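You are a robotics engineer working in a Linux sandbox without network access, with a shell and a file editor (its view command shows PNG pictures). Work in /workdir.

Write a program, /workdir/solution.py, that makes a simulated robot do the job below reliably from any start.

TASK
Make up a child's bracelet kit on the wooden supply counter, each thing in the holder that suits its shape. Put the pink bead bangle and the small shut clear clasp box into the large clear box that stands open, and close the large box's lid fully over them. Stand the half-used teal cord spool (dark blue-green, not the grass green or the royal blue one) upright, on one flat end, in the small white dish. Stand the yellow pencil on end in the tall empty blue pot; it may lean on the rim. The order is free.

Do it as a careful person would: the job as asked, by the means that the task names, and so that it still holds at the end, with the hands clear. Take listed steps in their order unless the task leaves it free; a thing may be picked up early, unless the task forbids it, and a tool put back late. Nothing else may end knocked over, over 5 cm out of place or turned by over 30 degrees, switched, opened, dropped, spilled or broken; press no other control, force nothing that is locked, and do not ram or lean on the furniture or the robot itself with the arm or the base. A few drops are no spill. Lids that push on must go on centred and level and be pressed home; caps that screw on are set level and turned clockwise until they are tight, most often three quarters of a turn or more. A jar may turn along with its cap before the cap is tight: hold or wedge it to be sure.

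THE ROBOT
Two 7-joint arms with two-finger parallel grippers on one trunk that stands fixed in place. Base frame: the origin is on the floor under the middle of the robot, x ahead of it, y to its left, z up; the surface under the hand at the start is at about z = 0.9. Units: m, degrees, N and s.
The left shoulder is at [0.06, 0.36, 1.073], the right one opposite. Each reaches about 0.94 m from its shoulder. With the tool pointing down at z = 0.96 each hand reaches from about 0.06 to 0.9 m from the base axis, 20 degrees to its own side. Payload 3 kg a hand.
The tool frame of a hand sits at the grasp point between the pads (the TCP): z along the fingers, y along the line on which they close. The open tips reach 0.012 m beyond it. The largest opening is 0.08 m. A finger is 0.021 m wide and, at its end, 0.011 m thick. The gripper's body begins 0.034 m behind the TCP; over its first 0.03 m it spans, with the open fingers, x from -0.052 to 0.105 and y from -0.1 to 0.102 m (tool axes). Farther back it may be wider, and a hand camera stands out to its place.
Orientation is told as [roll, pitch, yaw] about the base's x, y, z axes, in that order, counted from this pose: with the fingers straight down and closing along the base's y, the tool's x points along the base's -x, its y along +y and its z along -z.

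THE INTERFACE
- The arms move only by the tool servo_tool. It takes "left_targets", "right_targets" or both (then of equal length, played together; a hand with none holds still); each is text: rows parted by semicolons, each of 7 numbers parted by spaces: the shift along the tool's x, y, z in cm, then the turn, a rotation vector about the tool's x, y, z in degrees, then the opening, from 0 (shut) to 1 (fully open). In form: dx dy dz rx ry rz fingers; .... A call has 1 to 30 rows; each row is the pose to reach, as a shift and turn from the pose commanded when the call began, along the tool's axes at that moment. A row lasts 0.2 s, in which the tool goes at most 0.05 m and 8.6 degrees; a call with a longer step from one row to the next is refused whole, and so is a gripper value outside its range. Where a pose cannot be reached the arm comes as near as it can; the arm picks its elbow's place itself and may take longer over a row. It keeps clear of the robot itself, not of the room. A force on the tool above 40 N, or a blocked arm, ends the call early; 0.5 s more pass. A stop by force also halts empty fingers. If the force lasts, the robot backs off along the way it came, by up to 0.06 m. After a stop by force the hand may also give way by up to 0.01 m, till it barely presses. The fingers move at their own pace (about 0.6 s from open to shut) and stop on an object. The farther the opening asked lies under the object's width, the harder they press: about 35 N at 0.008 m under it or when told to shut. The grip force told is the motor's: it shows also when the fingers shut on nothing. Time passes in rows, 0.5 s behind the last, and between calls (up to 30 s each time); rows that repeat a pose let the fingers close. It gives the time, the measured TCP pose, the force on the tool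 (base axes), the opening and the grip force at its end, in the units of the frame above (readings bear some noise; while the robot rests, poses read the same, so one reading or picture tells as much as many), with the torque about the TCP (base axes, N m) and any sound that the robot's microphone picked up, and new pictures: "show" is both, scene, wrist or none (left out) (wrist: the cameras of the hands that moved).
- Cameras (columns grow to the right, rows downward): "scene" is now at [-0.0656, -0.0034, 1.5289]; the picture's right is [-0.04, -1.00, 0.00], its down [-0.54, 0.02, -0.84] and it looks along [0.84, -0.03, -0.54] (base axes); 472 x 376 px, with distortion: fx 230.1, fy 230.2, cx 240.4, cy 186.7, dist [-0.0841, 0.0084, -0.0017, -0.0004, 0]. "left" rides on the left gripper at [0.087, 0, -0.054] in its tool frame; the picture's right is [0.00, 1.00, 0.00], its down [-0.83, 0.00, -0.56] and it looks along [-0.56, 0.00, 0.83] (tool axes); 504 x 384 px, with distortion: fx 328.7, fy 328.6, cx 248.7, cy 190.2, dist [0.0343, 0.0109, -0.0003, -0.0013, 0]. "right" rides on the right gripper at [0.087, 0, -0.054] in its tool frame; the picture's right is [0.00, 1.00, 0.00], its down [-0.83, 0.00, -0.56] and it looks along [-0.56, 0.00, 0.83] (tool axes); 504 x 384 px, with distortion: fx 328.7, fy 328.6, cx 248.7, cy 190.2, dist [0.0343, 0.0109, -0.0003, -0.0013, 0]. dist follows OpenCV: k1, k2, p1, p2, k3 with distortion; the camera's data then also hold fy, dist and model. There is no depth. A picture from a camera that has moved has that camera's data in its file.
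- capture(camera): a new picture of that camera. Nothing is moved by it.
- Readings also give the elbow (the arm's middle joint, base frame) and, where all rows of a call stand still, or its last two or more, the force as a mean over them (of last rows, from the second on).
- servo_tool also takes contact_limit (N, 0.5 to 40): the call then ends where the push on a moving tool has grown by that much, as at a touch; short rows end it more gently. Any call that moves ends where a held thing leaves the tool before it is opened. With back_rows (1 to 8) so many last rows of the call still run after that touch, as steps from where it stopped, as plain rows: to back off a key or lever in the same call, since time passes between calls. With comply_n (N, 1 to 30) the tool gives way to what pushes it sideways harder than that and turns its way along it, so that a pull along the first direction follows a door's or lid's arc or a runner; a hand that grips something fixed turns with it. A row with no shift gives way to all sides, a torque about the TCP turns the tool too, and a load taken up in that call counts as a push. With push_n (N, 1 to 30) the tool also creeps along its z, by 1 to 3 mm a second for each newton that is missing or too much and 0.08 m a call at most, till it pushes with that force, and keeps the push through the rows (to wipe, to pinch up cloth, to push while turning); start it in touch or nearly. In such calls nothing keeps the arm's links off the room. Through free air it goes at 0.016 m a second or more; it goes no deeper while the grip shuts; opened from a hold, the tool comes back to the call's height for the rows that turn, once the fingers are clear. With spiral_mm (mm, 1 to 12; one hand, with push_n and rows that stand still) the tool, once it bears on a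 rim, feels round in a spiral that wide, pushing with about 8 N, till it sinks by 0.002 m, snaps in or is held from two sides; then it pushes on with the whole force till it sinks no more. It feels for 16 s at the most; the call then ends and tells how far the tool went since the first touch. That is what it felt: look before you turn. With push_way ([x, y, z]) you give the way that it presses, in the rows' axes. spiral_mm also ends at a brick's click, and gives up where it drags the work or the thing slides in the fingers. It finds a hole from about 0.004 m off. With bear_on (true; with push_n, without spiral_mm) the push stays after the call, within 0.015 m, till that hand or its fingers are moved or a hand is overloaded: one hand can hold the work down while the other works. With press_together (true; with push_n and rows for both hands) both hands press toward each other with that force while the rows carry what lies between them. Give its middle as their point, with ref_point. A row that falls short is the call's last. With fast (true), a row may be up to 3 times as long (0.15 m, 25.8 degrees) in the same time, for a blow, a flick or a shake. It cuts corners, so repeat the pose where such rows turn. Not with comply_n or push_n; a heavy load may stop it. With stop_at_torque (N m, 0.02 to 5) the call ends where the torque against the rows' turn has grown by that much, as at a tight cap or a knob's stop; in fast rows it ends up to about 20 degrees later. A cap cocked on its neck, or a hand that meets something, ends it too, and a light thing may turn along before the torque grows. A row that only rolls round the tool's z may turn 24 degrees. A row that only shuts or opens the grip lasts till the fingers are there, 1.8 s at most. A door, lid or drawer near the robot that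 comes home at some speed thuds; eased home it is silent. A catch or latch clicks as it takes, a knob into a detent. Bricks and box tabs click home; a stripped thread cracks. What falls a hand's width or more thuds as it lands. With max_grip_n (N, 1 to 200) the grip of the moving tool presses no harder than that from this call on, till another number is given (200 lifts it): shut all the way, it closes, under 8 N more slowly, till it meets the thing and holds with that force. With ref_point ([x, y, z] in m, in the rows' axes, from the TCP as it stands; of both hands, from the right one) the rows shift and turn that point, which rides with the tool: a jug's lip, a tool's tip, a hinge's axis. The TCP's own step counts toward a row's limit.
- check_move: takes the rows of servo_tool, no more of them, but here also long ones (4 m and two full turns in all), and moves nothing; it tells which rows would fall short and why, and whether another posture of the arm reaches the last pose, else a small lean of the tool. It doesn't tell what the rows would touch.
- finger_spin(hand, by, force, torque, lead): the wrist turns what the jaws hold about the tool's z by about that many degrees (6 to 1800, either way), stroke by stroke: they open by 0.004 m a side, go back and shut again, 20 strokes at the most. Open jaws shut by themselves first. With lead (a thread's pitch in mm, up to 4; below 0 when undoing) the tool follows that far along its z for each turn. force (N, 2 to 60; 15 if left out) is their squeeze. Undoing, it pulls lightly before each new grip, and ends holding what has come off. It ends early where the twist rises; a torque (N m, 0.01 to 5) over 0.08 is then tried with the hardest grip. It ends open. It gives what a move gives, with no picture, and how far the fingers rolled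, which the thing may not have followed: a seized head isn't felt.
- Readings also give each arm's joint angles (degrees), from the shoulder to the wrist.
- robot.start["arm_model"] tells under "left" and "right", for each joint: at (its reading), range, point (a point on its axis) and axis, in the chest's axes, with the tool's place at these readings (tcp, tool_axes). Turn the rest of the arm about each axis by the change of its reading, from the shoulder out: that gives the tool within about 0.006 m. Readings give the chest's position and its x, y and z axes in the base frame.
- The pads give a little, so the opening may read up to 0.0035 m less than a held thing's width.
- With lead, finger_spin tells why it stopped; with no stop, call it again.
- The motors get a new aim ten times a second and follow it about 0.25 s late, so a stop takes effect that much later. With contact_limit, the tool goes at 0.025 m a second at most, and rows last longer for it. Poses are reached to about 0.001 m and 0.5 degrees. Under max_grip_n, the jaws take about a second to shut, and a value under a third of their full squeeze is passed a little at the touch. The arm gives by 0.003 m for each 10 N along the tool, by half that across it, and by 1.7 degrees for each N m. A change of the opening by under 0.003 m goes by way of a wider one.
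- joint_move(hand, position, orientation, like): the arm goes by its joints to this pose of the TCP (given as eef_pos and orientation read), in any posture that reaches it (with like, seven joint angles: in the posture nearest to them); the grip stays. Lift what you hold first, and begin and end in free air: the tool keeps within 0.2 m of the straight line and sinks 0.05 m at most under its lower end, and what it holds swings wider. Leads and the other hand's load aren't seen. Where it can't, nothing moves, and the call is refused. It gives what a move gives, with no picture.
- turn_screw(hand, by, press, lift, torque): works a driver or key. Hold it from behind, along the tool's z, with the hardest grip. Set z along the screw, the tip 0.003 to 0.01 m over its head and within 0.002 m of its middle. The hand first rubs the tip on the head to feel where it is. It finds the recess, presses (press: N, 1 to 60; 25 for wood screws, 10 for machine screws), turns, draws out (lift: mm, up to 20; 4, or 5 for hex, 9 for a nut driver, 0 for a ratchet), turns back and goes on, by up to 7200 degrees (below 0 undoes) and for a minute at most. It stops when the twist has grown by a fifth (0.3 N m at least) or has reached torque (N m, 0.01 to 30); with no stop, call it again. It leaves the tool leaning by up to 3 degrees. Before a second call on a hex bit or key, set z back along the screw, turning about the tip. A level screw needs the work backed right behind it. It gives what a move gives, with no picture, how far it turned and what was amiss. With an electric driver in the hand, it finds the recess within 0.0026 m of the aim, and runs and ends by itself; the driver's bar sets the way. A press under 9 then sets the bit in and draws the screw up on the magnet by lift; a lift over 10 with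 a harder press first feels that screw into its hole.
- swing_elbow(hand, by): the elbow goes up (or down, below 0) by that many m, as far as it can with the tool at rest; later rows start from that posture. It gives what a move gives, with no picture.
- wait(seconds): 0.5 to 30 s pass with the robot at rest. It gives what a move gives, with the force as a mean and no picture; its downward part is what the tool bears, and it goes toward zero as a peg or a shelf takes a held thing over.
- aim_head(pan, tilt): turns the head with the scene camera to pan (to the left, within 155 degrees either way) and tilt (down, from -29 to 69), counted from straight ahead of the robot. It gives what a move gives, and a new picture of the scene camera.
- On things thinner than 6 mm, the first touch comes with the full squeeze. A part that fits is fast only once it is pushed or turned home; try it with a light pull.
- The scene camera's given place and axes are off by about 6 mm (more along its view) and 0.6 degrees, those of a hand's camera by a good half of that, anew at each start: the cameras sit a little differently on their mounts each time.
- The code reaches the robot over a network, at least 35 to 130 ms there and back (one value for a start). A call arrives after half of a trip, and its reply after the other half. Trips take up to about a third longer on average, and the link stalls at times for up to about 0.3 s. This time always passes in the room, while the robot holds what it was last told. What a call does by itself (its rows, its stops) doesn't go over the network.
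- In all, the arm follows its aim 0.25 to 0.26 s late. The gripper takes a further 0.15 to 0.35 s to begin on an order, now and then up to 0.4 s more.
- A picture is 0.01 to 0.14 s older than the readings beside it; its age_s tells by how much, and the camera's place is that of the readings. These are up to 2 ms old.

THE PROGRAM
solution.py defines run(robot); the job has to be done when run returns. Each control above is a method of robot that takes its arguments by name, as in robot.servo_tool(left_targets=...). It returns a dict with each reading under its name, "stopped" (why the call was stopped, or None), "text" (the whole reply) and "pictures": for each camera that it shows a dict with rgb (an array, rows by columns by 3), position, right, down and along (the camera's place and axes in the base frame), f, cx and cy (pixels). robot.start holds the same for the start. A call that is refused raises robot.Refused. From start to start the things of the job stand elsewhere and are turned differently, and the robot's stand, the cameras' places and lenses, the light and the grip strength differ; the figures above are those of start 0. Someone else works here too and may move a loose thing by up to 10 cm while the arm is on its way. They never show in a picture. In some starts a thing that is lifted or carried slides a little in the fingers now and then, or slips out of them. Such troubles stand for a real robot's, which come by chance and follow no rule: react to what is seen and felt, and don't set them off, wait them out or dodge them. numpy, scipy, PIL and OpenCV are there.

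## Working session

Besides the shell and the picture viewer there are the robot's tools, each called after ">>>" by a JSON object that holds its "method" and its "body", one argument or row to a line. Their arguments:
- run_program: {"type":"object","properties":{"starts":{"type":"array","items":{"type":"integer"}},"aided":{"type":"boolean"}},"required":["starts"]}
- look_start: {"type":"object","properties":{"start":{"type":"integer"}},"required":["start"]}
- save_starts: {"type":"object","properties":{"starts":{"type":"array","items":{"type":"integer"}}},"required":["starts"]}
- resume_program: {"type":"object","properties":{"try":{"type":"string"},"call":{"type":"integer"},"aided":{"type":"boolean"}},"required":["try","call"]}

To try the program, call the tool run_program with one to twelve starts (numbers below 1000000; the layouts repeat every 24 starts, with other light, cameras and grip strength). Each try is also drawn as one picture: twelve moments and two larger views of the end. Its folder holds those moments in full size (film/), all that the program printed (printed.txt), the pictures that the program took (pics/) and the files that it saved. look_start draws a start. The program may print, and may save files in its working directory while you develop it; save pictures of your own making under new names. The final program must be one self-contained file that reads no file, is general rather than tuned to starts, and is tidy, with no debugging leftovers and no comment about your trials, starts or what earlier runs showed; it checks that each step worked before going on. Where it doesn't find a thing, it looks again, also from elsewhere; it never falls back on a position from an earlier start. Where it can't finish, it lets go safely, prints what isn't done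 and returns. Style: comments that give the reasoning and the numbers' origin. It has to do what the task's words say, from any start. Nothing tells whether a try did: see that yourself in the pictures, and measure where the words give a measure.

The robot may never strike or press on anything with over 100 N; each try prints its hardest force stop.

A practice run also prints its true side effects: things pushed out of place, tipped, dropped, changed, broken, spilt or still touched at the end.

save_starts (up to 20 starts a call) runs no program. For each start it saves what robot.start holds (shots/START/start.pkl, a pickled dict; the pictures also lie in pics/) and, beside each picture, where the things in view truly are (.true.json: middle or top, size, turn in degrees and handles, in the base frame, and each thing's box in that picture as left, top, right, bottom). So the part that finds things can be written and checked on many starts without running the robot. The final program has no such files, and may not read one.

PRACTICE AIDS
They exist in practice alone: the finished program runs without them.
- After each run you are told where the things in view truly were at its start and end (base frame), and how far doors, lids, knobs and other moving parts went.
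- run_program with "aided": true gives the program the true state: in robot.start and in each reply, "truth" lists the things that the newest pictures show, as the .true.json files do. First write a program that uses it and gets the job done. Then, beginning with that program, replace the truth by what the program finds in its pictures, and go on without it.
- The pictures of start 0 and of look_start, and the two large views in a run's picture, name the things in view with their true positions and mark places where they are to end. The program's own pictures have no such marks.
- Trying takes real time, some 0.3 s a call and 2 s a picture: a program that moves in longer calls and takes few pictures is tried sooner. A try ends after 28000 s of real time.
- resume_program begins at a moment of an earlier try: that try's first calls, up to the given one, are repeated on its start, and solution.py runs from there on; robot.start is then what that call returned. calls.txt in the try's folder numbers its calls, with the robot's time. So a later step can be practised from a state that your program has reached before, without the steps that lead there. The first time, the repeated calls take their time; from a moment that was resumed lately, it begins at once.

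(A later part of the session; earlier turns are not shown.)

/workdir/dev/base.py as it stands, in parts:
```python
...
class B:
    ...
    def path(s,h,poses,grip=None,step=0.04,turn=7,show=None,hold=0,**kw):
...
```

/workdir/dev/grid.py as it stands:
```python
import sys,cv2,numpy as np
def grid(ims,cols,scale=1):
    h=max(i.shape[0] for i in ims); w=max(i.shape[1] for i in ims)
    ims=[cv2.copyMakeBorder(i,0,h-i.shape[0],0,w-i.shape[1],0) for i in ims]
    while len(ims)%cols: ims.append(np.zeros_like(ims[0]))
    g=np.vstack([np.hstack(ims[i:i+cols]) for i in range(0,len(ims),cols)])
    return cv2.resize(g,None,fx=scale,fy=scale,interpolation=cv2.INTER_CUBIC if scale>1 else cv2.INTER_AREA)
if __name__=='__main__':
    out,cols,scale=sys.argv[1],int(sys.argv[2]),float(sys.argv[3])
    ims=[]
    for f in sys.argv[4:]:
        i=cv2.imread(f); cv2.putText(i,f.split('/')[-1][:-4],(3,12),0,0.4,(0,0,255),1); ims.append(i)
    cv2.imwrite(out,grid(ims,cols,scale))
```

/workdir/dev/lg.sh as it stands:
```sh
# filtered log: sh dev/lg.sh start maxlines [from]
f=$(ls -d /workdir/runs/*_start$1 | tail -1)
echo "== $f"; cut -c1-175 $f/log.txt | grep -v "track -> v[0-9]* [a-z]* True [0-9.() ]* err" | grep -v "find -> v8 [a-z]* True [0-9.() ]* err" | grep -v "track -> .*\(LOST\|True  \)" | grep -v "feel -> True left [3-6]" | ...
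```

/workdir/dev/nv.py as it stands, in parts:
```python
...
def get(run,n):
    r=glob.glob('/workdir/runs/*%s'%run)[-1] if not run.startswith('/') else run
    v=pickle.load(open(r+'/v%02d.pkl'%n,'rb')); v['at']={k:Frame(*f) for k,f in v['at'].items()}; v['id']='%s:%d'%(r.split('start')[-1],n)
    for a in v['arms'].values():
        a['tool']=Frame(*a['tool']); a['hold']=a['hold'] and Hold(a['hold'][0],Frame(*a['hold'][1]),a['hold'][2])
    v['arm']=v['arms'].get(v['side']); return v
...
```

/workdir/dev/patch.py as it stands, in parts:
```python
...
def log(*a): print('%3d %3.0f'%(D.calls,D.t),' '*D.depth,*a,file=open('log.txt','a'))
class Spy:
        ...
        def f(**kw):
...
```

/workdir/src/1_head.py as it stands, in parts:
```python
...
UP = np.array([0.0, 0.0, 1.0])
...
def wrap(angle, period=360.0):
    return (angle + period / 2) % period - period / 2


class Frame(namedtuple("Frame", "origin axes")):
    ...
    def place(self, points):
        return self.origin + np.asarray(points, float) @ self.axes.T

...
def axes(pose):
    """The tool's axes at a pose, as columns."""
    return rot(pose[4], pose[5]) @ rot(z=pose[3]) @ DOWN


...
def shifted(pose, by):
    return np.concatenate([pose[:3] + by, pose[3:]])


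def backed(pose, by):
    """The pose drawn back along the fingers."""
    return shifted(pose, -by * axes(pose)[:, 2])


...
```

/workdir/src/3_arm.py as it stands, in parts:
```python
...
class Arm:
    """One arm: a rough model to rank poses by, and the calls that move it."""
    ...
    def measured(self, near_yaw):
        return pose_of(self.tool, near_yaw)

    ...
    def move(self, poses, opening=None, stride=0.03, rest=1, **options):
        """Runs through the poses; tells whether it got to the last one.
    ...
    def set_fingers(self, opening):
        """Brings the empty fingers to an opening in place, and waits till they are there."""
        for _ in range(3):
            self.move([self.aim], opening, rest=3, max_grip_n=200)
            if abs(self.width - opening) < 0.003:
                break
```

>>> {"method": "run_program", "body": {
  "starts": [113,117,104,132],
  "aided": true
}}

```text
start 113: the program ran to its end; ended at 330 s after 159 calls; force stops 0; side effects: none; picture: runs/024_start113/film.png
truly, at the start (base frame, m): bead bangle middle [0.582, -0.201, 0.904], turned 150.0 degrees; card box middle [0.522, 0.017, 0.918], turned -15.0 degrees; clasp box middle [0.535, -0.346, 0.904], turned -147.0 degrees; card box lid middle [0.54, 0.083, 0.991], turned to 100.1 degrees (shut 0.0, open 170.0); half-used cord spool middle [0.716, 0.098, 0.923], turned -34.0 degrees; sorting dish middle [0.845, -0.018, 0.916], turned 74.0 degrees; pencil middle [0.472, 0.235, 0.904], turned 108.0 degrees; spare tool pot middle [0.641, 0.379, 0.955], turned -26.0 degrees; spray bottle trigger middle [0.814, -0.254, 1.125], turned to -0.0 degrees (shut 0.0, open 20.0); bead jar lid middle [0.8, 0.26, 0.994], turned -90.0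 degrees; clasp box lid middle [0.535, -0.346, 0.912], turned to -0.0 degrees (shut 0.0, open 170.0); lobster clasp middle [0.509, -0.35, 0.903], turned -138.0 degrees; lobster clasp middle [0.516, -0.359, 0.903], turned 24.0 degrees
truly, at the end (base frame, m): bead bangle middle [0.491, 0.015, 0.906], turned 150.0 degrees; card box middle [0.522, 0.016, 0.918], turned -15.0 degrees; clasp box middle [0.565, -0.004, 0.906], turned -106.0 degrees; card box lid middle [0.522, 0.017, 0.939], turned to -0.0 degrees (shut 0.0, open 170.0); half-used cord spool middle [0.844, -0.018, 0.927], turned 7.0 degrees; sorting dish middle [0.845, -0.018, 0.916], turned 74.0 degrees; pencil middle [0.637, 0.393, 0.969], turned -86.0 degrees; spare tool pot middle [0.641, 0.379, 0.955], turned -26.0 degrees; microfibre cloth middle [0.557, -0.532, 0.903]
truly, parts that move: card box lid turns from 0 (shut) to 170 (open) degrees: 100.1 at the start, -0 to 100.2 on the way, -0 at the end; spray bottle trigger turns from 0 (shut) to 20 (open) degrees: -0 at the start, -0 to -0 on the way, -0 at the end; clasp box lid turns from 0 (shut) to 170 (open) degrees: -0 at the start, -0 to -0 on the way, -0 at the end; top supply unit drawer slides from 0 (shut) to 475 (open) mm: 0 at the start, 0 to 0 on the way, 0 at the end; second supply unit drawer slides from 0 (shut) to 475 (open) mm: 0 at the start, 0 to 0 on the way, 0 at the end; dial turns from 0 (shut) to 355 (open) degrees: 0 at the start, 0 to 0 on the way, 0 at the end
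The bangle slipped out of the fingers.
The kit is made up.

start 117: the program ran to its end; ended at 293 s after 139 calls; force stops 0; side effects: none; picture: runs/024_start117/film.png
truly, at the start (base frame, m): bead bangle middle [0.514, -0.272, 0.904], turned 49.0 degrees; card box middle [0.72, -0.118, 0.918], turned 98.0 degrees; clasp box middle [0.641, -0.295, 0.904], turned -24.0 degrees; card box lid middle [0.652, -0.128, 0.991], turned to 100.1 degrees (shut 0.0, open 170.0); half-used cord spool middle [0.84, 0.025, 0.923], turned 94.0 degrees; sorting dish middle [0.733, 0.166, 0.916], turned 18.0 degrees; pencil middle [0.533, 0.049, 0.904], turned -55.0 degrees; spare tool pot middle [0.624, 0.319, 0.955], turned -16.0 degrees; clasp box lid middle [0.641, -0.296, 0.912], turned to -0.0 degrees (shut 0.0, open 170.0); lobster clasp middle [0.662, -0.305, 0.903], turned 148.0 degrees; lobster clasp middle [0.658, -0.315, 0.903], turned -17.0 degrees; lobster clasp middle [0.667, -0.295, 0.903], turned -37.0 degrees; spray bottle middle [0.87, -0.34, 1.035], turned -80.0 degrees
truly, at the end (base frame, m): bead bangle middle [0.734, -0.147, 0.906], turned 57.0 degrees; card box middle [0.721, -0.118, 0.918], turned 98.0 degrees; clasp box middle [0.721, -0.072, 0.906], turned 8.0 degrees; card box lid middle [0.721, -0.118, 0.939], turned to -0.0 degrees (shut 0.0, open 170.0); half-used cord spool middle [0.733, 0.166, 0.927], turned 144.0 degrees; sorting dish middle [0.733, 0.166, 0.916], turned 18.0 degrees; pencil middle [0.578, 0.318, 0.988], turned 179.0 degrees; spare tool pot middle [0.624, 0.319, 0.955], turned -16.0 degrees
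truly, parts that move: card box lid turns from 0 (shut) to 170 (open) degrees: 100.1 at the start, -0 to 100.2 on the way, -0 at the end; clasp box lid turns from 0 (shut) to 170 (open) degrees: -0 at the start, -0 to -0 on the way, -0 at the end; spray bottle trigger turns from 0 (shut) to 20 (open) degrees: -0 at the start, -0 to -0 on the way, -0 at the end; top supply unit drawer slides from 0 (shut) to 475 (open) mm: 0 at the start, 0 to 0 on the way, 0 at the end; second supply unit drawer slides from 0 (shut) to 475 (open) mm: 0 at the start, 0 to 0 on the way, 0 at the end
The kit is made up.

start 104: the program ran to its end; ended at 322 s after 162 calls; force stops 0; side effects: none; picture: runs/024_start104/film.png
truly, at the start (base frame, m): bead bangle middle [0.749, -0.382, 0.904], turned -137.0 degrees; card box middle [0.594, -0.21, 0.918], turned -5.0 degrees; clasp box middle [0.762, -0.248, 0.904], turned -8.0 degrees; card box lid middle [0.6, -0.142, 0.991], turned to 100.1 degrees (shut 0.0, open 170.0); half-used cord spool middle [0.613, -0.028, 0.923], turned 46.0 degrees; sorting dish middle [0.867, -0.069, 0.916], turned -136.0 degrees; pencil middle [0.528, 0.191, 0.904], turned 133.0 degrees; spare tool pot middle [0.696, 0.159, 0.955], turned 136.0 degrees; spray bottle trigger middle [0.864, -0.304, 1.125], turned to -0.0 degrees (shut 0.0, open 20.0); microfibre cloth middle [0.607, -0.582, 0.903]
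truly, at the end (base frame, m): bead bangle middle [0.561, -0.22, 0.906], turned -97.0 degrees; card box middle [0.594, -0.21, 0.918], turned -5.0 degrees; clasp box middle [0.638, -0.226, 0.906], turned 85.0 degrees; card box lid middle [0.594, -0.21, 0.939], turned to -0.0 degrees (shut 0.0, open 170.0); half-used cord spool middle [0.866, -0.072, 0.927], turned 64.0 degrees; sorting dish middle [0.867, -0.069, 0.916], turned -136.0 degrees; pencil middle [0.649, 0.157, 0.988], turned -180.0 degrees; spare tool pot middle [0.696, 0.159, 0.955], turned 136.0 degrees
truly, parts that move: card box lid turns from 0 (shut) to 170 (open) degrees: 100.1 at the start, -0 to 100.2 on the way, -0 at the end; spray bottle trigger turns from 0 (shut) to 20 (open) degrees: -0 at the start, -0 to -0 on the way, -0 at the end; clasp box lid turns from 0 (shut) to 170 (open) degrees: -0 at the start, -0 to -0 on the way, -0 at the end; top supply unit drawer slides from 0 (shut) to 475 (open) mm: 0 at the start, 0 to 0 on the way, 0 at the end; second supply unit drawer slides from 0 (shut) to 475 (open) mm: 0 at the start, 0 to 0 on the way, 0 at the end
The kit is made up.

start 132: the program ran to its end; ended at 303 s after 138 calls; force stops 0; side effects: none; picture: runs/024_start132/film.png
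truly, at the start (base frame, m): bead bangle middle [0.53, -0.414, 0.904], turned 134.0 degrees; card box middle [0.808, -0.189, 0.918], turned -12.0 degrees; clasp box middle [0.56, -0.123, 0.904], turned -89.0 degrees; card box lid middle [0.823, -0.122, 0.991], turned to 100.1 degrees (shut 0.0, open 170.0); half-used cord spool middle [0.447, 0.132, 0.923], turned -57.0 degrees; sorting dish middle [0.73, 0.042, 0.916], turned 18.0 degrees; pencil middle [0.527, 0.156, 0.904], turned -75.0 degrees; spare tool pot middle [0.656, 0.182, 0.955], turned 79.0 degrees; spray bottle trigger middle [0.814, -0.304, 1.125], turned to -0.0 degrees (shut 0.0, open 20.0); spray bottle middle [0.82, -0.34, 1.035], turned -80.0 degrees; bead jar lid middle [0.8, 0.21, 0.994], turned -90.0 degrees; lobster clasp middle [0.572, -0.146, 0.903], turned -104.0 degrees; lobster clasp middle [0.56, -0.147, 0.903], turned 84.0 degrees; lobster clasp middle [0.549, -0.147, 0.903], turned -81.0 degrees; clasp box lid middle [0.56, -0.123, 0.912], turned to -0.0 degrees (shut 0.0, open 170.0); microfibre cloth middle [0.557, -0.582, 0.903]
truly, at the end (base frame, m): bead bangle middle [0.776, -0.194, 0.906], turned 101.0 degrees; card box middle [0.809, -0.19, 0.918], turned -12.0 degrees; clasp box middle [0.853, -0.209, 0.906], turned -107.0 degrees; card box lid middle [0.809, -0.189, 0.939], turned to -0.0 degrees (shut 0.0, open 170.0); half-used cord spool middle [0.73, 0.041, 0.927], turned -60.0 degrees; sorting dish middle [0.73, 0.042, 0.916], turned 18.0 degrees; pencil middle [0.66, 0.195, 0.968], turned -101.0 degrees; spare tool pot middle [0.658, 0.181, 0.955], turned 78.0 degrees; microfibre cloth middle [0.557, -0.582, 0.903]
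truly, parts that move: card box lid turns from 0 (shut) to 170 (open) degrees: 100.1 at the start, -0 to 100.6 on the way, -0 at the end; spray bottle trigger turns from 0 (shut) to 20 (open) degrees: -0 at the start, -0 to -0 on the way, -0 at the end; clasp box lid turns from 0 (shut) to 170 (open) degrees: -0 at the start, -0 to -0 on the way, -0 at the end; top supply unit drawer slides from 0 (shut) to 475 (open) mm: 0 at the start, 0 to 0 on the way, 0 at the end; second supply unit drawer slides from 0 (shut) to 475 (open) mm: 0 at the start, 0 to 0 on the way, 0 at the end
The kit is made up.
```

```bash
cd /workdir && for s in 113 117 104 132; do sh dev/lg.sh $s 70 | grep -v "read_lid\|SOUND\|feel -> False left 0\|pencil False"; done
```

```text
== /workdir/runs/024_start113
 20  26   choose -> clasp right  [ 0.535 -0.346  0.913 32.611  0.     0.   ] cpu 6
 34  80   land [ 0.527  0.005  0.915 74.791  0.     0.   ] 
 46 117     ~~ clasp box [0.527, 0.006, 0.906] [0.565, -0.004, 0.906] -106.0 0
 49 120   make_room -> room 0.024 
 50 120   choose -> bangle right  [ 0.61  -0.209  0.913 75.     0.     0.   ] cpu 7
 61 145   STOP 1 N stopped in row 11 (right hand): the held thing left the tool; the commanded pose is now the measured one
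 62 147   still_holds -> SLIP at [ 0.555 -0.078  0.991 75.     0.035 -0.061] 
 62 147   seek bangle
 67 150     find -> v17 bangle True 0.21(0.97) 1.07(0.96) err 1 2 °0 tilt 0/0 
 67 150   make_room -> room 0.024 
 68 150   choose -> bangle right  [ 0.596 -0.166  0.913 75.     0.     0.   ] 
 76 172    ~~ bead bangle [0.567, -0.16, 0.904] [0.568, -0.164, 0.904] 152.0 0
 82 179   land [ 0.515  0.008  0.915 74.411  0.     0.   ] 
 88 191  swing_lid 10
 96 220   feel -> True left 12.7 mm 
102 225  swing_lid -> pressed True lid 0 
104 230   choose -> spool right  [  0.716   0.097   0.944   0.      0.    -22.   ] 
107 236   ~~ half-used cord spool [0.716, 0.098, 0.923] [0.655, 0.095, 0.923] -32.0 0
108 236    find -> v25 spool True 0.16(0.92) 0.93(0.78) err 2 -0 °0 tilt 0/0 
110 238   choose -> spool right  [  0.657   0.095   0.944 -15.     -5.694 -21.25 ] 
123 257   land [  0.844  -0.019   0.948  24.      8.948 -20.098] 
131 277   choose -> pencil left  [  0.491   0.177   0.916 -72.505  22.89    7.215] 
146 302   land [  0.584   0.387   1.047 -87.125 -66.158 -17.158] 
148 314    feel -> True left 19.0 mm 
152 318    ~~ pencil [0.599, 0.392, 0.985] [0.637, 0.393, 0.969] -86.0 101
152 318   seek pencil
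158 324     find -> v35 pencil True 0.41(1.00) 1.11(0.97) 1.11(0.97) 1.11(1.00) err -4 -2 °-8 tilt 50/101 
159 330  END cpu 75
== /workdir/runs/024_start117
 19  26   chart -> lid 98 head [  1.801 -11.245   0.   ] 1.07(0.95) jar [0.85  0.213] bottle [ 0.87  -0.335] lamp [ 0.94  -0.709] cpu 22
 19  26   seek box
 22  52     find -> v9 box True 0.71(0.97) 1.18(0.97) err -1 -2 °0 tilt 0/0 
 23  52   choose -> clasp right  [  0.649  -0.3     0.915 156.682   6.333  14.693] 
 38  84   land [  0.739  -0.108   0.924 188.335  -1.16    7.915] 
 50 118     ~~ clasp box [0.725, -0.111, 0.906] [0.72, -0.072, 0.906] 8.0 0
 54 122   make_room -> room 0.023 
 55 122   choose -> bangle right  [  0.514  -0.244   0.915 180.      0.     10.   ] 
 70 152   land [  0.732  -0.121   0.917 188.426  -1.465   9.892] 
 76 164  swing_lid 10
 83 190   feel -> True left 12.8 mm 
 89 194  swing_lid -> pressed True lid 0 
 91 200   choose -> spool left  [  0.84    0.025   0.944 -15.     -5.694 -21.25 ] 
104 222   land [  0.733   0.166   0.949  36.     12.931 -17.798] 
111 234   choose -> pencil left  [  0.57   -0.003   0.916 -56.361  19.981  13.295] 
126 264   land [  0.572   0.33    1.047 -87.125 -66.158 -17.158] 
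128 276    feel -> True left 15.4 mm 
132 281   seek pencil
138 287     find -> v31 pencil True 0.63(1.00) 1.11(0.97) 1.11(0.97) 1.07(1.00) err -2 -7 °-40 tilt 79/94 
139 293  END cpu 58
== /workdir/runs/024_start104
 20  25   choose -> clasp right  [ 0.759 -0.249  0.913 -9.024  0.     0.   ] 
 35  78   land [ 0.6   -0.221  0.915 85.117  0.     0.   ] 
 47 115     ~~ clasp box [0.6, -0.222, 0.906] [0.638, -0.225, 0.906] 85.0 0
 50 117   make_room -> room 0.022 
 51 117   choose -> bangle right  [ 0.767 -0.402  0.913 45.     0.     0.   ] 
 65 143   land [ 0.588 -0.22   0.915 84.714  0.     0.   ] 
 71 155  swing_lid 10
 78 180   feel -> True left 12.7 mm 
 84 184  swing_lid -> pressed True lid 0 
 85 184   choose -> spool right  [  0.611  -0.028   0.944 150.    -16.    -27.713] 
 98 205   land [  0.867  -0.071   0.948 168.     -6.653 -31.301] 
105 218   choose -> pencil right  [  0.488   0.235   0.916 132.206 -17.778 -16.123] 
115 240    check_move: right hand would fall short: row 1 (row 1: the arm would meet the other arm; short by 0.102 m and 0.0 degrees; another posture of the arm reaches the la
119 248   read_hold -> v27 0.99(0.85) slide [  9.  -4. -21.] turn [ 2. 22. -3.] err 4 -6 °2 tilt 77/79 
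119 248   first -> NONE 
123 254   read_hold -> v28 1.10(0.95) slide [  9.  -4. -21.] turn [ 2. 22. -3.] err 3 -6 °3 tilt 0/23 
125 257   land [ 0.7    0.02   0.916 86.319 -2.097  0.947] ASIDE
131 268     find -> v29 pencil True 1.02(0.82) 1.07(0.83) err -1 2 °-0 tilt 0/0 
132 268   choose -> pencil right  [  0.697   0.011   0.915  86.831 -11.982   0.663] 
147 293   land [  0.642   0.146   1.032  88.902  78.336 -16.785] 
153 310   seek pencil
161 317     find -> v35 pencil True 0.61(1.00) 1.06(0.97) 1.11(0.97) 1.07(1.00) err -1 7 °-3 tilt 75/87 
162 322  END cpu 62
== /workdir/runs/024_start132
 20  25   choose -> clasp right  [ 0.562 -0.124  0.913 90.355  0.     0.   ] cpu 14
 34  80   land [ 0.815 -0.2    0.915 63.751  0.     0.   ] 
 48 119     ~~ clasp box [0.815, -0.199, 0.906] [0.854, -0.209, 0.906] -107.0 0
 51 121   make_room -> room 0.021 
 52 121   choose -> bangle right  [  0.558  -0.408   0.913 105.      0.      0.   ] cpu 10
 68 163   land [ 0.802 -0.203  0.915 71.021  0.     0.   ] 
 75 178  swing_lid 10
 82 202   feel -> True left 14.4 mm 
 88 210  swing_lid -> pressed True lid 0 
 90 215   choose -> spool left  [   0.45     0.129    0.944 -105.       0.       0.   ] 
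103 236   land [   0.73     0.041    0.948 -108.       0.       0.   ] 
110 248   choose -> pencil left  [  0.512   0.212   0.916 -74.779 -23.158  -6.301] 
125 274   land [  0.658   0.219   1.05  -90.     55.     -0.   ] 
127 287    feel -> True left 9.0 mm 
131 291   seek pencil
137 299     find -> v30 pencil True 0.73(1.00) 1.11(0.97) 1.11(0.97) 1.11(1.00) err -0 -3 °6 tilt 49/49 
138 303  END cpu 75
```

```bash
cd /workdir && cat > /tmp/t9.py <<'E'
import sys; sys.path.insert(0,'/workdir/dev')
from nv import *
import re
for r in sorted(glob.glob('/workdir/runs/0*_start*')):
    k=int(r.split('/')[-1][:3])
    if k<14 or k==16 or not os.path.exists(r+'/log.txt'): continue
    n=len(glob.glob(r+'/v*.pkl'))
    vs=[get(r,i) for i in range(max(9,n-6),n+1)]
    held=[v for v in vs if v['side']=='scene' and any(a['hold'] and a['hold'].name=='pencil' for a in v['arms'].values())]
    if not held: continue
    v=held[-1]; a=[a for a in v['arms'].values() if a['hold']][0]
    if a['aim'][2]>1.08: continue
    t=v['T']['pencil']; pot=np.array(v['T']['spare tool pot']['centre']); f=a['tool']@a['hold'].frame
    ax=f.axes[:,0]; c=np.array(t['centre']); mine=f.place([0,0,.004])
    foot=c+ax*0.086-pot; up=-ax; lean=np.degrees(np.arccos(up[2]))
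    e=vs[-1]['T']['pencil']; d=np.array(e['centre'])-vs[-1]['T']['spare tool pot']['centre']
    tz=a['tool'].axes[:,2]; ld=np.degrees(np.arctan2(up[1],up[0]))
    print(r[-11:],'FLAT ' if e['centre'][2]<.975 else 'steep','end z %.3f dir %4.0f'%(e['centre'][2],wrap(np.degrees(np.arctan2(d[1],d[0]))-ld)),'| foot r %2.0f dir %4.0f z %.3f lean %2.0f'%(1000*np.hypot(*foot[:2]),wrap(np.degrees(np.arctan2(foot[1],foot[0]))-ld),t['foot_top_z'][0],lean),'hand dir %4.0f'%wrap(np.degrees(np.arctan2(tz[1],tz[0]))-ld),'err',(1000*(c-mine)).round(),'point down' if abs(wrap(t['yaw']-f.yaw))<90 else 'rubber', 'zext %.3f'%(t['foot_top_z'][1]-t['foot_top_z'][0]))
E
OMP_NUM_THREADS=1 python3 /tmp/t9.py
```

```text
014_start48 steep end z 0.987 dir   -0 | foot r 24 dir   -3 z 0.903 lean 11 hand dir  105 err [ 2.  0. -4.] point down zext 0.171
014_start61 steep end z 0.988 dir   -0 | foot r 24 dir   -1 z 0.903 lean 11 hand dir -104 err [-0. -1. -3.] point down zext 0.171
015_start49 FLAT  end z 0.969 dir   65 | foot r 25 dir   -6 z 0.904 lean 11 hand dir  104 err [3. 3. 5.] point down zext 0.169
015_start52 steep end z 0.987 dir    0 | foot r 22 dir    6 z 0.903 lean 11 hand dir -124 err [1. 1. 1.] point down zext 0.171
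015_start57 FLAT  end z 0.969 dir   83 | foot r 26 dir   -6 z 0.903 lean 11 hand dir  105 err [-0. -0. -1.] point down zext 0.171
015_start59 steep end z 0.988 dir   -4 | foot r 27 dir   -6 z 0.903 lean 11 hand dir  105 err [-0. -0. -0.] point down zext 0.171
015_start60 FLAT  end z 0.968 dir   -5 | foot r 24 dir    5 z 0.904 lean 11 hand dir   -1 err [-1.  1.  5.] point down zext 0.170
015_start68 steep end z 0.987 dir   -1 | foot r 21 dir   14 z 0.903 lean 11 hand dir  105 err [ 2. -3. -1.] rubber zext 0.171
17_start100 FLAT  end z 0.968 dir   -1 | foot r 13 dir    6 z 0.913 lean 11 hand dir   -2 err [-9. -9.  8.] point down zext 0.160
17_start101 steep end z 0.990 dir    2 | foot r 33 dir    3 z 0.904 lean 11 hand dir    1 err [-0. -6.  4.] point down zext 0.172
17_start108 FLAT  end z 0.968 dir   -8 | foot r 25 dir    3 z 0.905 lean 11 hand dir    0 err [-0.  1.  6.] point down zext 0.171
017_start96 steep end z 0.987 dir    2 | foot r 24 dir    6 z 0.903 lean 11 hand dir  104 err [ 1. -2. -3.] point down zext 0.171
017_start97 steep end z 0.989 dir    0 | foot r 30 dir    0 z 0.904 lean 11 hand dir  -81 err [2. 5. 4.] point down zext 0.171
017_start98 steep end z 0.988 dir   -3 | foot r 29 dir   -2 z 0.904 lean 11 hand dir -105 err [-1. -1. -2.] rubber zext 0.170
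017_start99 steep end z 0.988 dir   -1 | foot r 25 dir   -2 z 0.904 lean 11 hand dir  104 err [ 0. -1. -1.] rubber zext 0.170
19_start102 FLAT  end z 0.969 dir   -3 | foot r 16 dir   -3 z 0.903 lean 11 hand dir    1 err [ -0. -10.   8.] rubber zext 0.163
19_start103 steep end z 0.987 dir    0 | foot r 27 dir    2 z 0.903 lean 11 hand dir  105 err [-0. -0.  2.] point down zext 0.171
19_start105 steep end z 0.988 dir   -0 | foot r 24 dir   -0 z 0.903 lean 11 hand dir  104 err [ 1. -0. -1.] point down zext 0.171
19_start106 steep end z 0.986 dir  -19 | foot r 19 dir    3 z 0.903 lean 11 hand dir  104 err [ 1. -0. -3.] point down zext 0.171
20_start104 FLAT  end z 0.970 dir   68 | foot r 38 dir   -3 z 0.939 lean 11 hand dir -125 err [-7. -8. 52.] rubber zext 0.172
20_start112 steep end z 0.986 dir   -0 | foot r 18 dir    9 z 0.903 lean 11 hand dir  121 err [ 1. -2. -0.] point down zext 0.171
20_start113 steep end z 0.987 dir    7 | foot r 23 dir   13 z 0.903 lean 11 hand dir  105 err [ 2.  0. -2.] point down zext 0.171
20_start114 steep end z 0.988 dir   -2 | foot r 28 dir   -6 z 0.904 lean 11 hand dir    0 err [0. 1. 5.] rubber zext 0.170
20_start115 steep end z 0.988 dir    0 | foot r 25 dir    0 z 0.904 lean 11 hand dir  105 err [-1.  0.  0.] rubber zext 0.170
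21_start116 steep end z 0.987 dir   -5 | foot r 22 dir    4 z 0.904 lean 11 hand dir  105 err [-1. -0.  0.] rubber zext 0.171
21_start118 steep end z 0.989 dir    2 | foot r 29 dir    3 z 0.904 lean 11 hand dir  104 err [-1. -1.  0.] rubber zext 0.171
21_start119 FLAT  end z 0.969 dir   91 | foot r 25 dir  -18 z 0.903 lean 11 hand dir  123 err [-1. -1. -1.] point down zext 0.171
21_start131 steep end z 0.987 dir    5 | foot r 23 dir   -3 z 0.904 lean 11 hand dir    1 err [-0.  1.  2.] rubber zext 0.170
21_start132 FLAT  end z 0.969 dir  -22 | foot r 22 dir    8 z 0.903 lean 11 hand dir    4 err [-4. -4.  7.] point down zext 0.167
24_start104 steep end z 0.988 dir    2 | foot r 25 dir    4 z 0.904 lean 11 hand dir -102 err [0. 1. 1.] rubber zext 0.170
24_start113 FLAT  end z 0.969 dir  -74 | foot r 24 dir   19 z 0.903 lean 11 hand dir  104 err [ 2. -2. -3.] point down zext 0.170
24_start117 steep end z 0.988 dir    2 | foot r 22 dir    4 z 0.904 lean 11 hand dir  105 err [-1.  0.  1.] rubber zext 0.170
24_start132 FLAT  end z 0.968 dir   -8 | foot r 21 dir    0 z 0.904 lean 11 hand dir    0 err [-1.  0.  8.] point down zext 0.170
```

```bash
cd /workdir && for r in 021_start119 024_start113 024_start132 019_start102; do echo $r; grep -A7 "land \[.* 1\.0" runs/$r/log.txt | cut -c1-130; done
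cat src/1_head.py src/3_arm.py > /tmp/base.py; cat >> /tmp/base.py <<'E'

def begin(robot):
    np.set_printoptions(precision=4,suppress=True)
    s=robot.start; side='left' if s['left_grip_width']<0.02 else 'right'
    a=Arm.__new__(Arm); a.robot=robot; a.side=side; a.reading=s; a.aim=a.measured(0.); a.opening=0.; a.hold=None
    return a
def tell(robot,tag):
    T={t['name']:t for t in robot.capture(camera='scene')['truth']}
    if 'pencil' in T and 'spare tool pot' in T:
        p=T['pencil']; print(tag,(1000*np.subtract(p['centre'],T['spare tool pot']['centre'])).round(),p['foot_top_z'],p['yaw'],p['tilt'])
    else: print(tag,'unseen')
E
cp /tmp/base.py solution.py; cat >> solution.py <<'E'
def run(robot):
    a=begin(robot); tell(robot,'held'); print(axes(a.aim)[:,2],a.reading[a.side+'_ft_force'])
    a.move([shifted(a.aim, 0.001 * UP)], rest=0); tell(robot,'up')
    a.set_fingers(a.width+0.03); tell(robot,'open')
    robot.wait(seconds=2); tell(robot,'wait')
    p=a.aim
    for d in (0.015,0.03,0.06):
        a.move([backed(p,d)],stride=0.015); tell(robot,'back')
E
```

```text
021_start119
120 251   land [  0.705   0.153   1.046  66.961  81.34  -19.48 ] 
121 257    feel -> False left 0.7 mm 
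122 263    feel -> True left 17.9 mm 
123 263    track -> v28 pot True 1.08(0.93) err -0 -2 °0 tilt 0/0 
126 267    ~~ pencil [0.704, 0.168, 0.987] [0.686, 0.215, 0.969] -141.0 65
126 267   land -> True 
126 267   seek pencil
132 277     find -> v29 pencil False 0.27(0.97) 1.11(0.97) LOST 
024_start113
146 302   land [  0.584   0.387   1.047 -87.125 -66.158 -17.158] 
147 308    feel -> False left 0.5 mm 
148 314    feel -> True left 19.0 mm 
149 314    track -> v33 pot True 1.03(0.93) err -2 -2 °0 tilt 0/0 
152 318    ~~ pencil [0.599, 0.392, 0.985] [0.637, 0.393, 0.969] -86.0 101
152 318   land -> True 
152 318   seek pencil
155 321     find -> v34 pencil False 0.42(0.97) 1.11(0.97) LOST 
024_start132
125 274   land [  0.658   0.219   1.05  -90.     55.     -0.   ] 
126 281    feel -> False left 0.4 mm 
127 287    feel -> True left 9.0 mm 
128 287    track -> v28 pot True 1.04(0.85) err -5 -4 °0 tilt 0/0 
131 291   land -> True 
131 291   seek pencil
134 296     find -> v29 pencil False 0.58(0.97) 1.11(0.97) LOST 
134 296    track -> v29 pencil False  LOST 
019_start102
124 268   land [  0.745   0.342   1.049 -90.     67.     -0.   ] 
125 275    feel -> False left 0.3 mm 
126 281    feel -> True left 4.0 mm 
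127 281    track -> v28 pot True 1.06(0.67) err -2 -0 °0 tilt 0/0 
130 286   land -> True 
130 286   seek pencil
133 291     find -> v29 pencil False 0.45(0.97) 1.11(0.97) LOST 
133 291    track -> v29 pencil False  LOST 
```

>>> {"method": "resume_program", "body": {
  "try": "024_start113",
  "call": 149,
  "aided": true
}}

```text
start 113: the program ran to its end; ended at 320 s after 13 calls; force stops 0; side effects: spool half tipped; picture: runs/025_start113/film.png
truly, at the start (base frame, m): bead bangle middle [0.582, -0.201, 0.904], turned 150.0 degrees; card box middle [0.522, 0.017, 0.918], turned -15.0 degrees; clasp box middle [0.535, -0.346, 0.904], turned -147.0 degrees; card box lid middle [0.54, 0.083, 0.991], turned to 100.1 degrees (shut 0.0, open 170.0); half-used cord spool middle [0.716, 0.098, 0.923], turned -34.0 degrees; sorting dish middle [0.845, -0.018, 0.916], turned 74.0 degrees; pencil middle [0.472, 0.235, 0.904], turned 108.0 degrees; spare tool pot middle [0.641, 0.379, 0.955], turned -26.0 degrees; spray bottle trigger middle [0.814, -0.254, 1.125], turned to -0.0 degrees (shut 0.0, open 20.0); bead jar lid middle [0.8, 0.26, 0.994], turned -90.0 degrees; clasp box lid middle [0.535, -0.346, 0.912], turned to -0.0 degrees (shut 0.0, open 170.0); lobster clasp middle [0.509, -0.35, 0.903], turned -138.0 degrees; lobster clasp middle [0.516, -0.359, 0.903], turned 24.0 degrees
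truly, at the end (base frame, m): bead bangle middle [0.495, 0.01, 0.906], turned 151.0 degrees; card box middle [0.522, 0.017, 0.918], turned -15.0 degrees; clasp box middle [0.565, -0.004, 0.906], turned -106.0 degrees; card box lid middle [0.522, 0.017, 0.939], turned to -0.0 degrees (shut 0.0, open 170.0); half-used cord spool middle [0.847, -0.017, 0.929], turned -18.0 degrees; sorting dish middle [0.846, -0.018, 0.916], turned 74.0 degrees; pencil middle [0.631, 0.389, 0.969], turned -48.0 degrees; spare tool pot middle [0.641, 0.379, 0.955], turned -26.0 degrees; bead jar lid middle [0.8, 0.26, 0.994], turned -90.0 degrees; bead tub middle [0.825, 0.375, 0.92], turned -90.0 degrees; bead jar middle [0.8, 0.26, 0.949], turned -90.0 degrees; bead tub middle [0.93, 0.375, 0.92], turned -90.0 degrees; slop bowl middle [0.57, 0.7, 0.77], turned -90.0 degrees; dial middle [0.76, 0.68, 0.788], turned to 0.0 degrees (shut 0.0, open 355.0); session timer middle [0.76, 0.68, 0.757], turned -90.0 degrees; top supply unit drawer middle [0.647, 0.12, 0.779], slid to 0.0 (shut 0.0, open 0.475)
truly, parts that move: card box lid turns from 0 (shut) to 170 (open) degrees: 100.1 at the start, -0 to 100.2 on the way, -0 at the end; spray bottle trigger turns from 0 (shut) to 20 (open) degrees: -0 at the start, -0 to -0 on the way, -0 at the end; clasp box lid turns from 0 (shut) to 170 (open) degrees: -0 at the start, -0 to -0 on the way, -0 at the end; top supply unit drawer slides from 0 (shut) to 475 (open) mm: 0 at the start, 0 to 0 on the way, 0 at the end; second supply unit drawer slides from 0 (shut) to 475 (open) mm: 0 at the start, 0 to 0 on the way, 0 at the end; dial turns from 0 (shut) to 355 (open) degrees: 0 at the start, 0 to 0 on the way, 0 at the end
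held [-37.  -9.  33.] [0.903, 1.073] -8.0 93
[ 0.2345 -0.9005 -0.3662] [-0.1, 0.1, -0.8]
up [-37.  -8.  34.] [0.904, 1.074] -8.0 93
open [-41.  11.  29.] [0.903, 1.066] -44.0 107
wait [-41.  11.  29.] [0.903, 1.066] -44.0 107
back [-10.  10.  14.] [0.901, 1.036] -48.0 119
back [-10.  10.  14.] [0.901, 1.036] -48.0 119
back [-10.  10.  14.] [0.901, 1.036] -48.0 119
```

>>> {"method": "resume_program", "body": {
  "try": "024_start132",
  "call": 128,
  "aided": true
}}

```text
start 132: the program ran to its end; ended at 294 s after 13 calls; force stops 0; side effects: none; picture: runs/026_start132/film.png
truly, at the start (base frame, m): bead bangle middle [0.53, -0.414, 0.904], turned 134.0 degrees; card box middle [0.808, -0.189, 0.918], turned -12.0 degrees; clasp box middle [0.56, -0.123, 0.904], turned -89.0 degrees; card box lid middle [0.823, -0.122, 0.991], turned to 100.1 degrees (shut 0.0, open 170.0); half-used cord spool middle [0.447, 0.132, 0.923], turned -57.0 degrees; sorting dish middle [0.73, 0.042, 0.916], turned 18.0 degrees; pencil middle [0.527, 0.156, 0.904], turned -75.0 degrees; spare tool pot middle [0.656, 0.182, 0.955], turned 79.0 degrees; spray bottle trigger middle [0.814, -0.304, 1.125], turned to -0.0 degrees (shut 0.0, open 20.0); spray bottle middle [0.82, -0.34, 1.035], turned -80.0 degrees; bead jar lid middle [0.8, 0.21, 0.994], turned -90.0 degrees; lobster clasp middle [0.572, -0.146, 0.903], turned -104.0 degrees; lobster clasp middle [0.56, -0.147, 0.903], turned 84.0 degrees; lobster clasp middle [0.549, -0.147, 0.903], turned -81.0 degrees; clasp box lid middle [0.56, -0.123, 0.912], turned to -0.0 degrees (shut 0.0, open 170.0); microfibre cloth middle [0.557, -0.582, 0.903]
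truly, at the end (base frame, m): bead bangle middle [0.775, -0.194, 0.906], turned 101.0 degrees; card box middle [0.809, -0.19, 0.918], turned -12.0 degrees; clasp box middle [0.852, -0.21, 0.906], turned -108.0 degrees; card box lid middle [0.809, -0.19, 0.939], turned to -0.0 degrees (shut 0.0, open 170.0); half-used cord spool middle [0.731, 0.041, 0.927], turned -60.0 degrees; sorting dish middle [0.73, 0.042, 0.916], turned 18.0 degrees; pencil middle [0.66, 0.194, 0.968], turned -101.0 degrees; spare tool pot middle [0.658, 0.18, 0.955], turned 78.0 degrees; bead jar lid middle [0.8, 0.21, 0.994], turned -90.0 degrees; bead jar middle [0.8, 0.21, 0.949], turned -90.0 degrees; bead tub middle [0.825, 0.325, 0.92], turned -90.0 degrees; top supply unit drawer middle [0.647, 0.07, 0.779], slid to 0.0 (shut 0.0, open 0.475); cord spool middle [0.951, 0.165, 0.923], turned 39.0 degrees; cord spool middle [0.954, 0.093, 0.923], turned 118.0 degrees; bead tub middle [0.93, 0.325, 0.92], turned -90.0 degrees; royal blue cord spool middle [0.954, 0.022, 0.923], turned 137.0 degrees
truly, parts that move: card box lid turns from 0 (shut) to 170 (open) degrees: 100.1 at the start, -0 to 100.4 on the way, -0 at the end; spray bottle trigger turns from 0 (shut) to 20 (open) degrees: -0 at the start, -0 to -0 on the way, -0 at the end; clasp box lid turns from 0 (shut) to 170 (open) degrees: -0 at the start, -0 to -0 on the way, -0 at the end; top supply unit drawer slides from 0 (shut) to 475 (open) mm: 0 at the start, 0 to 0 on the way, 0 at the end; second supply unit drawer slides from 0 (shut) to 475 (open) mm: 0 at the start, 0 to 0 on the way, 0 at the end
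held [ 0. 39. 34.] [0.904, 1.074] -94.0 79
[-0.0021  0.8192 -0.5736] [0.3, -0.2, 0.0]
up [ 0. 39. 35.] [0.905, 1.075] -94.0 79
open [ 2. 14. 13.] [0.902, 1.035] -101.0 50
wait [ 2. 14. 13.] [0.902, 1.035] -101.0 50
back [ 2. 14. 13.] [0.902, 1.035] -101.0 50
back [ 2. 14. 13.] [0.902, 1.035] -101.0 50
back [ 2. 14. 13.] [0.902, 1.035] -101.0 50
```

```bash
cd /workdir; ls; wc -l src/*.py; cat dev/build.sh; cat src/1_head.py
```

```text
dev
old
pics
runs
shots
solution.py
src
start0
  166 src/1_head.py
  236 src/2a_view.py
   99 src/2b_shapes.py
  224 src/3_arm.py
  219 src/4_sight.py
  411 src/5_plan.py
  373 src/6_job.py
 1728 total
cd /workdir
cat src/[1-6]*.py > solution.py
if [ "$1" = dev ]; then cat dev/patch.py >> solution.py; echo "ONLY='$2'" >> solution.py; fi
python3 -c "import ast;ast.parse(open('solution.py').read())"
"""Make up the bracelet kit: clasp box and bangle into the large box, lid shut, spool
into the dish, pencil into the pot.

Things are found by fitting their known shapes to the pictures.  Each move is chosen from
many candidates by the arm's reach and by its distance from all that stands on the counter.
A thing is looked at again right before it is gripped, a holder and the held thing right
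before it is set down, and each result once the hand has let go.

Units: m, degrees, N.  A "pose" of a hand is (x, y, z, yaw, lean about x, lean about y); its
yaw is not wrapped, so that a blend of two poses turns the wrist the way its last joint allows.
"""
import functools
import heapq
import itertools
from collections import namedtuple

import cv2
import numpy as np
from scipy.ndimage import maximum_filter
from scipy.spatial.transform import Rotation

# ------------------------------------------------------------------ sizes and geometry

TABLE = 0.9                               # the counter's top; grips on flat things feel for it
COUNTER = np.array([[0.38, -0.85], [1.08, 0.48]])   # corners of the area that is searched

# The things, measured from pictures at known distances.
BOX = np.array([0.150, 0.111, 0.036])     # large box; its hinge runs along the +y rim
BOX_INNER = np.array([0.073, 0.0535])     # from its middle to the walls
BOX_FLOOR, LID_T = 0.002, 0.004            # thickness of its floor and of its lid
CLASP = np.array([0.068, 0.045, 0.015])   # the shut clasp box
RING_R, BEAD = 0.029, 0.008               # bangle: circle through the beads, bead's width
SPOOL_R, SPOOL_H = 0.0245, 0.046
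DISH_R, DISH_H, DISH_FLOOR = 0.0415, 0.033, 0.004
PENCIL_L, PENCIL_D = 0.172, 0.008         # its point is at +x
POT_R, POT_FOOT_R, POT_H = 0.059, 0.046, 0.109

# Half sizes of the things that are carried, and where they belong.
HALF = {"clasp": CLASP / 2,
        "bangle": np.array([RING_R + BEAD / 2, RING_R + BEAD / 2, BEAD / 2]),
        "spool": np.array([SPOOL_R, SPOOL_R, SPOOL_H / 2]),
        "pencil": np.array([PENCIL_L, PENCIL_D, PENCIL_D]) / 2}
ROUND = ("bangle", "spool")
HOLDER = {"clasp": "box", "bangle": "box", "spool": "dish", "pencil": "pot"}

# The hand, from its data sheet.
OPENING, TIP, FINGER_HALF = 0.08, 0.012, 0.0105
CAMERA = np.array([0.087, 0.0, -0.054])
DOWN = np.diag([-1.0, 1.0, -1.0])         # the tool's axes at orientation zero
UP = np.array([0.0, 0.0, 1.0])


def rot(x=0.0, y=0.0, z=0.0):
    """The rotation matrix of a rotation vector in degrees."""
    return cv2.Rodrigues(np.radians([float(x), float(y), float(z)]))[0]


def rotvec(matrix):
    """The rotation vector of a matrix, by way of its quaternion (sound near half turns too)."""
    return Rotation.from_matrix(matrix).as_rotvec(degrees=True)


def unit(v):
    return v / ((v @ v) ** 0.5 + 1e-12)


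def wrap(angle, period=360.0):
    return (angle + period / 2) % period - period / 2


class Frame(namedtuple("Frame", "origin axes")):
    """A place with its axes as columns.  A thing's own frame is at the middle of its underside."""

    def place(self, points):
        return self.origin + np.asarray(points, float) @ self.axes.T

    def local(self, points):
        return (points - self.origin) @ self.axes

    def __matmul__(self, inner):
        return Frame(self.place(inner.origin), self.axes @ inner.axes)

    @property
    def inverse(self):
        return Frame(-self.origin @ self.axes, self.axes.T)

    @property
    def yaw(self):
        return np.degrees(np.arctan2(self.axes[1, 0], self.axes[0, 0]))

    @property
    def tilt(self):
        return np.degrees(np.arccos(min(abs(self.axes[2, 2]), 1)))

    def is_near(self, other, distance, angle):
        return (np.linalg.norm(self.origin - other.origin) < distance
                and np.linalg.norm(rotvec(self.axes.T @ other.axes)) < angle)


def step(x=0.0, y=0.0, z=0.0, yaw=0.0):
    return Frame(np.array([x, y, z], float), rot(z=yaw))


def axes(pose):
    """The tool's axes at a pose, as columns."""
    return rot(pose[4], pose[5]) @ rot(z=pose[3]) @ DOWN


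def frame_of(pose):
    return Frame(pose[:3], axes(pose))


def pose_of(tool, near_yaw):
    """The pose of this frame of the tool whose yaw is nearest to near_yaw."""
    z = tool.axes[:, 2]
    lean = unit(np.array([z[1], -z[0]])) * np.degrees(np.arccos(np.clip(-z[2], -1, 1)))
    yaw = Frame(tool.origin, rot(*lean).T @ tool.axes @ DOWN).yaw
    return np.array([*tool.origin, near_yaw + wrap(yaw - near_yaw), *lean])


def shifted(pose, by):
    return np.concatenate([pose[:3] + by, pose[3:]])


def backed(pose, by):
    """The pose drawn back along the fingers."""
    return shifted(pose, -by * axes(pose)[:, 2])


def apart(a, b):
    """How far two poses are apart; a degree counts as 2 mm, what it moves the hand's corners."""
    return np.linalg.norm((a - b) * [1, 1, 1, 0.002, 0.002, 0.002])


def blend(a, b, stride, turn):
    """Poses from behind a up to b, at most stride and turn apart."""
    d = b - a
    n = int(np.ceil(max(np.linalg.norm(d[:3]) / stride, (abs(d[3]) + np.hypot(*d[4:])) / turn, 1)))
    return [a + d * i / n for i in range(1, n + 1)]


def circle(radius, z, count, centre=(0.0, 0.0), stretch=1.0):
    a = np.linspace(0, 2 * np.pi, count, endpoint=False)
    return np.column_stack([centre[0] + radius * np.cos(a),
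                            centre[1] + stretch * radius * np.sin(a), np.full(count, z)])


def line(a, b, count):
    return np.linspace(np.asarray(a, float), np.asarray(b, float), count)


def corners(low, high):
    return np.array(list(itertools.product(*zip(low, high))), float)


def hull(name):
    """The outermost points of a carried thing, in its own frame."""
    x, y, z = HALF[name]
    if name in ROUND:
        return np.vstack([circle(x, 0, 16), circle(x, 2 * z, 16)])
    return corners((-x, -y, 0), (x, y, 2 * z))


def hinge(angle):
    """The large lid's frame in its box's: it reaches along -y, with z to its outside."""
    return Frame(np.array([0, BOX[1] / 2, BOX[2]]), rot(x=-angle))
```

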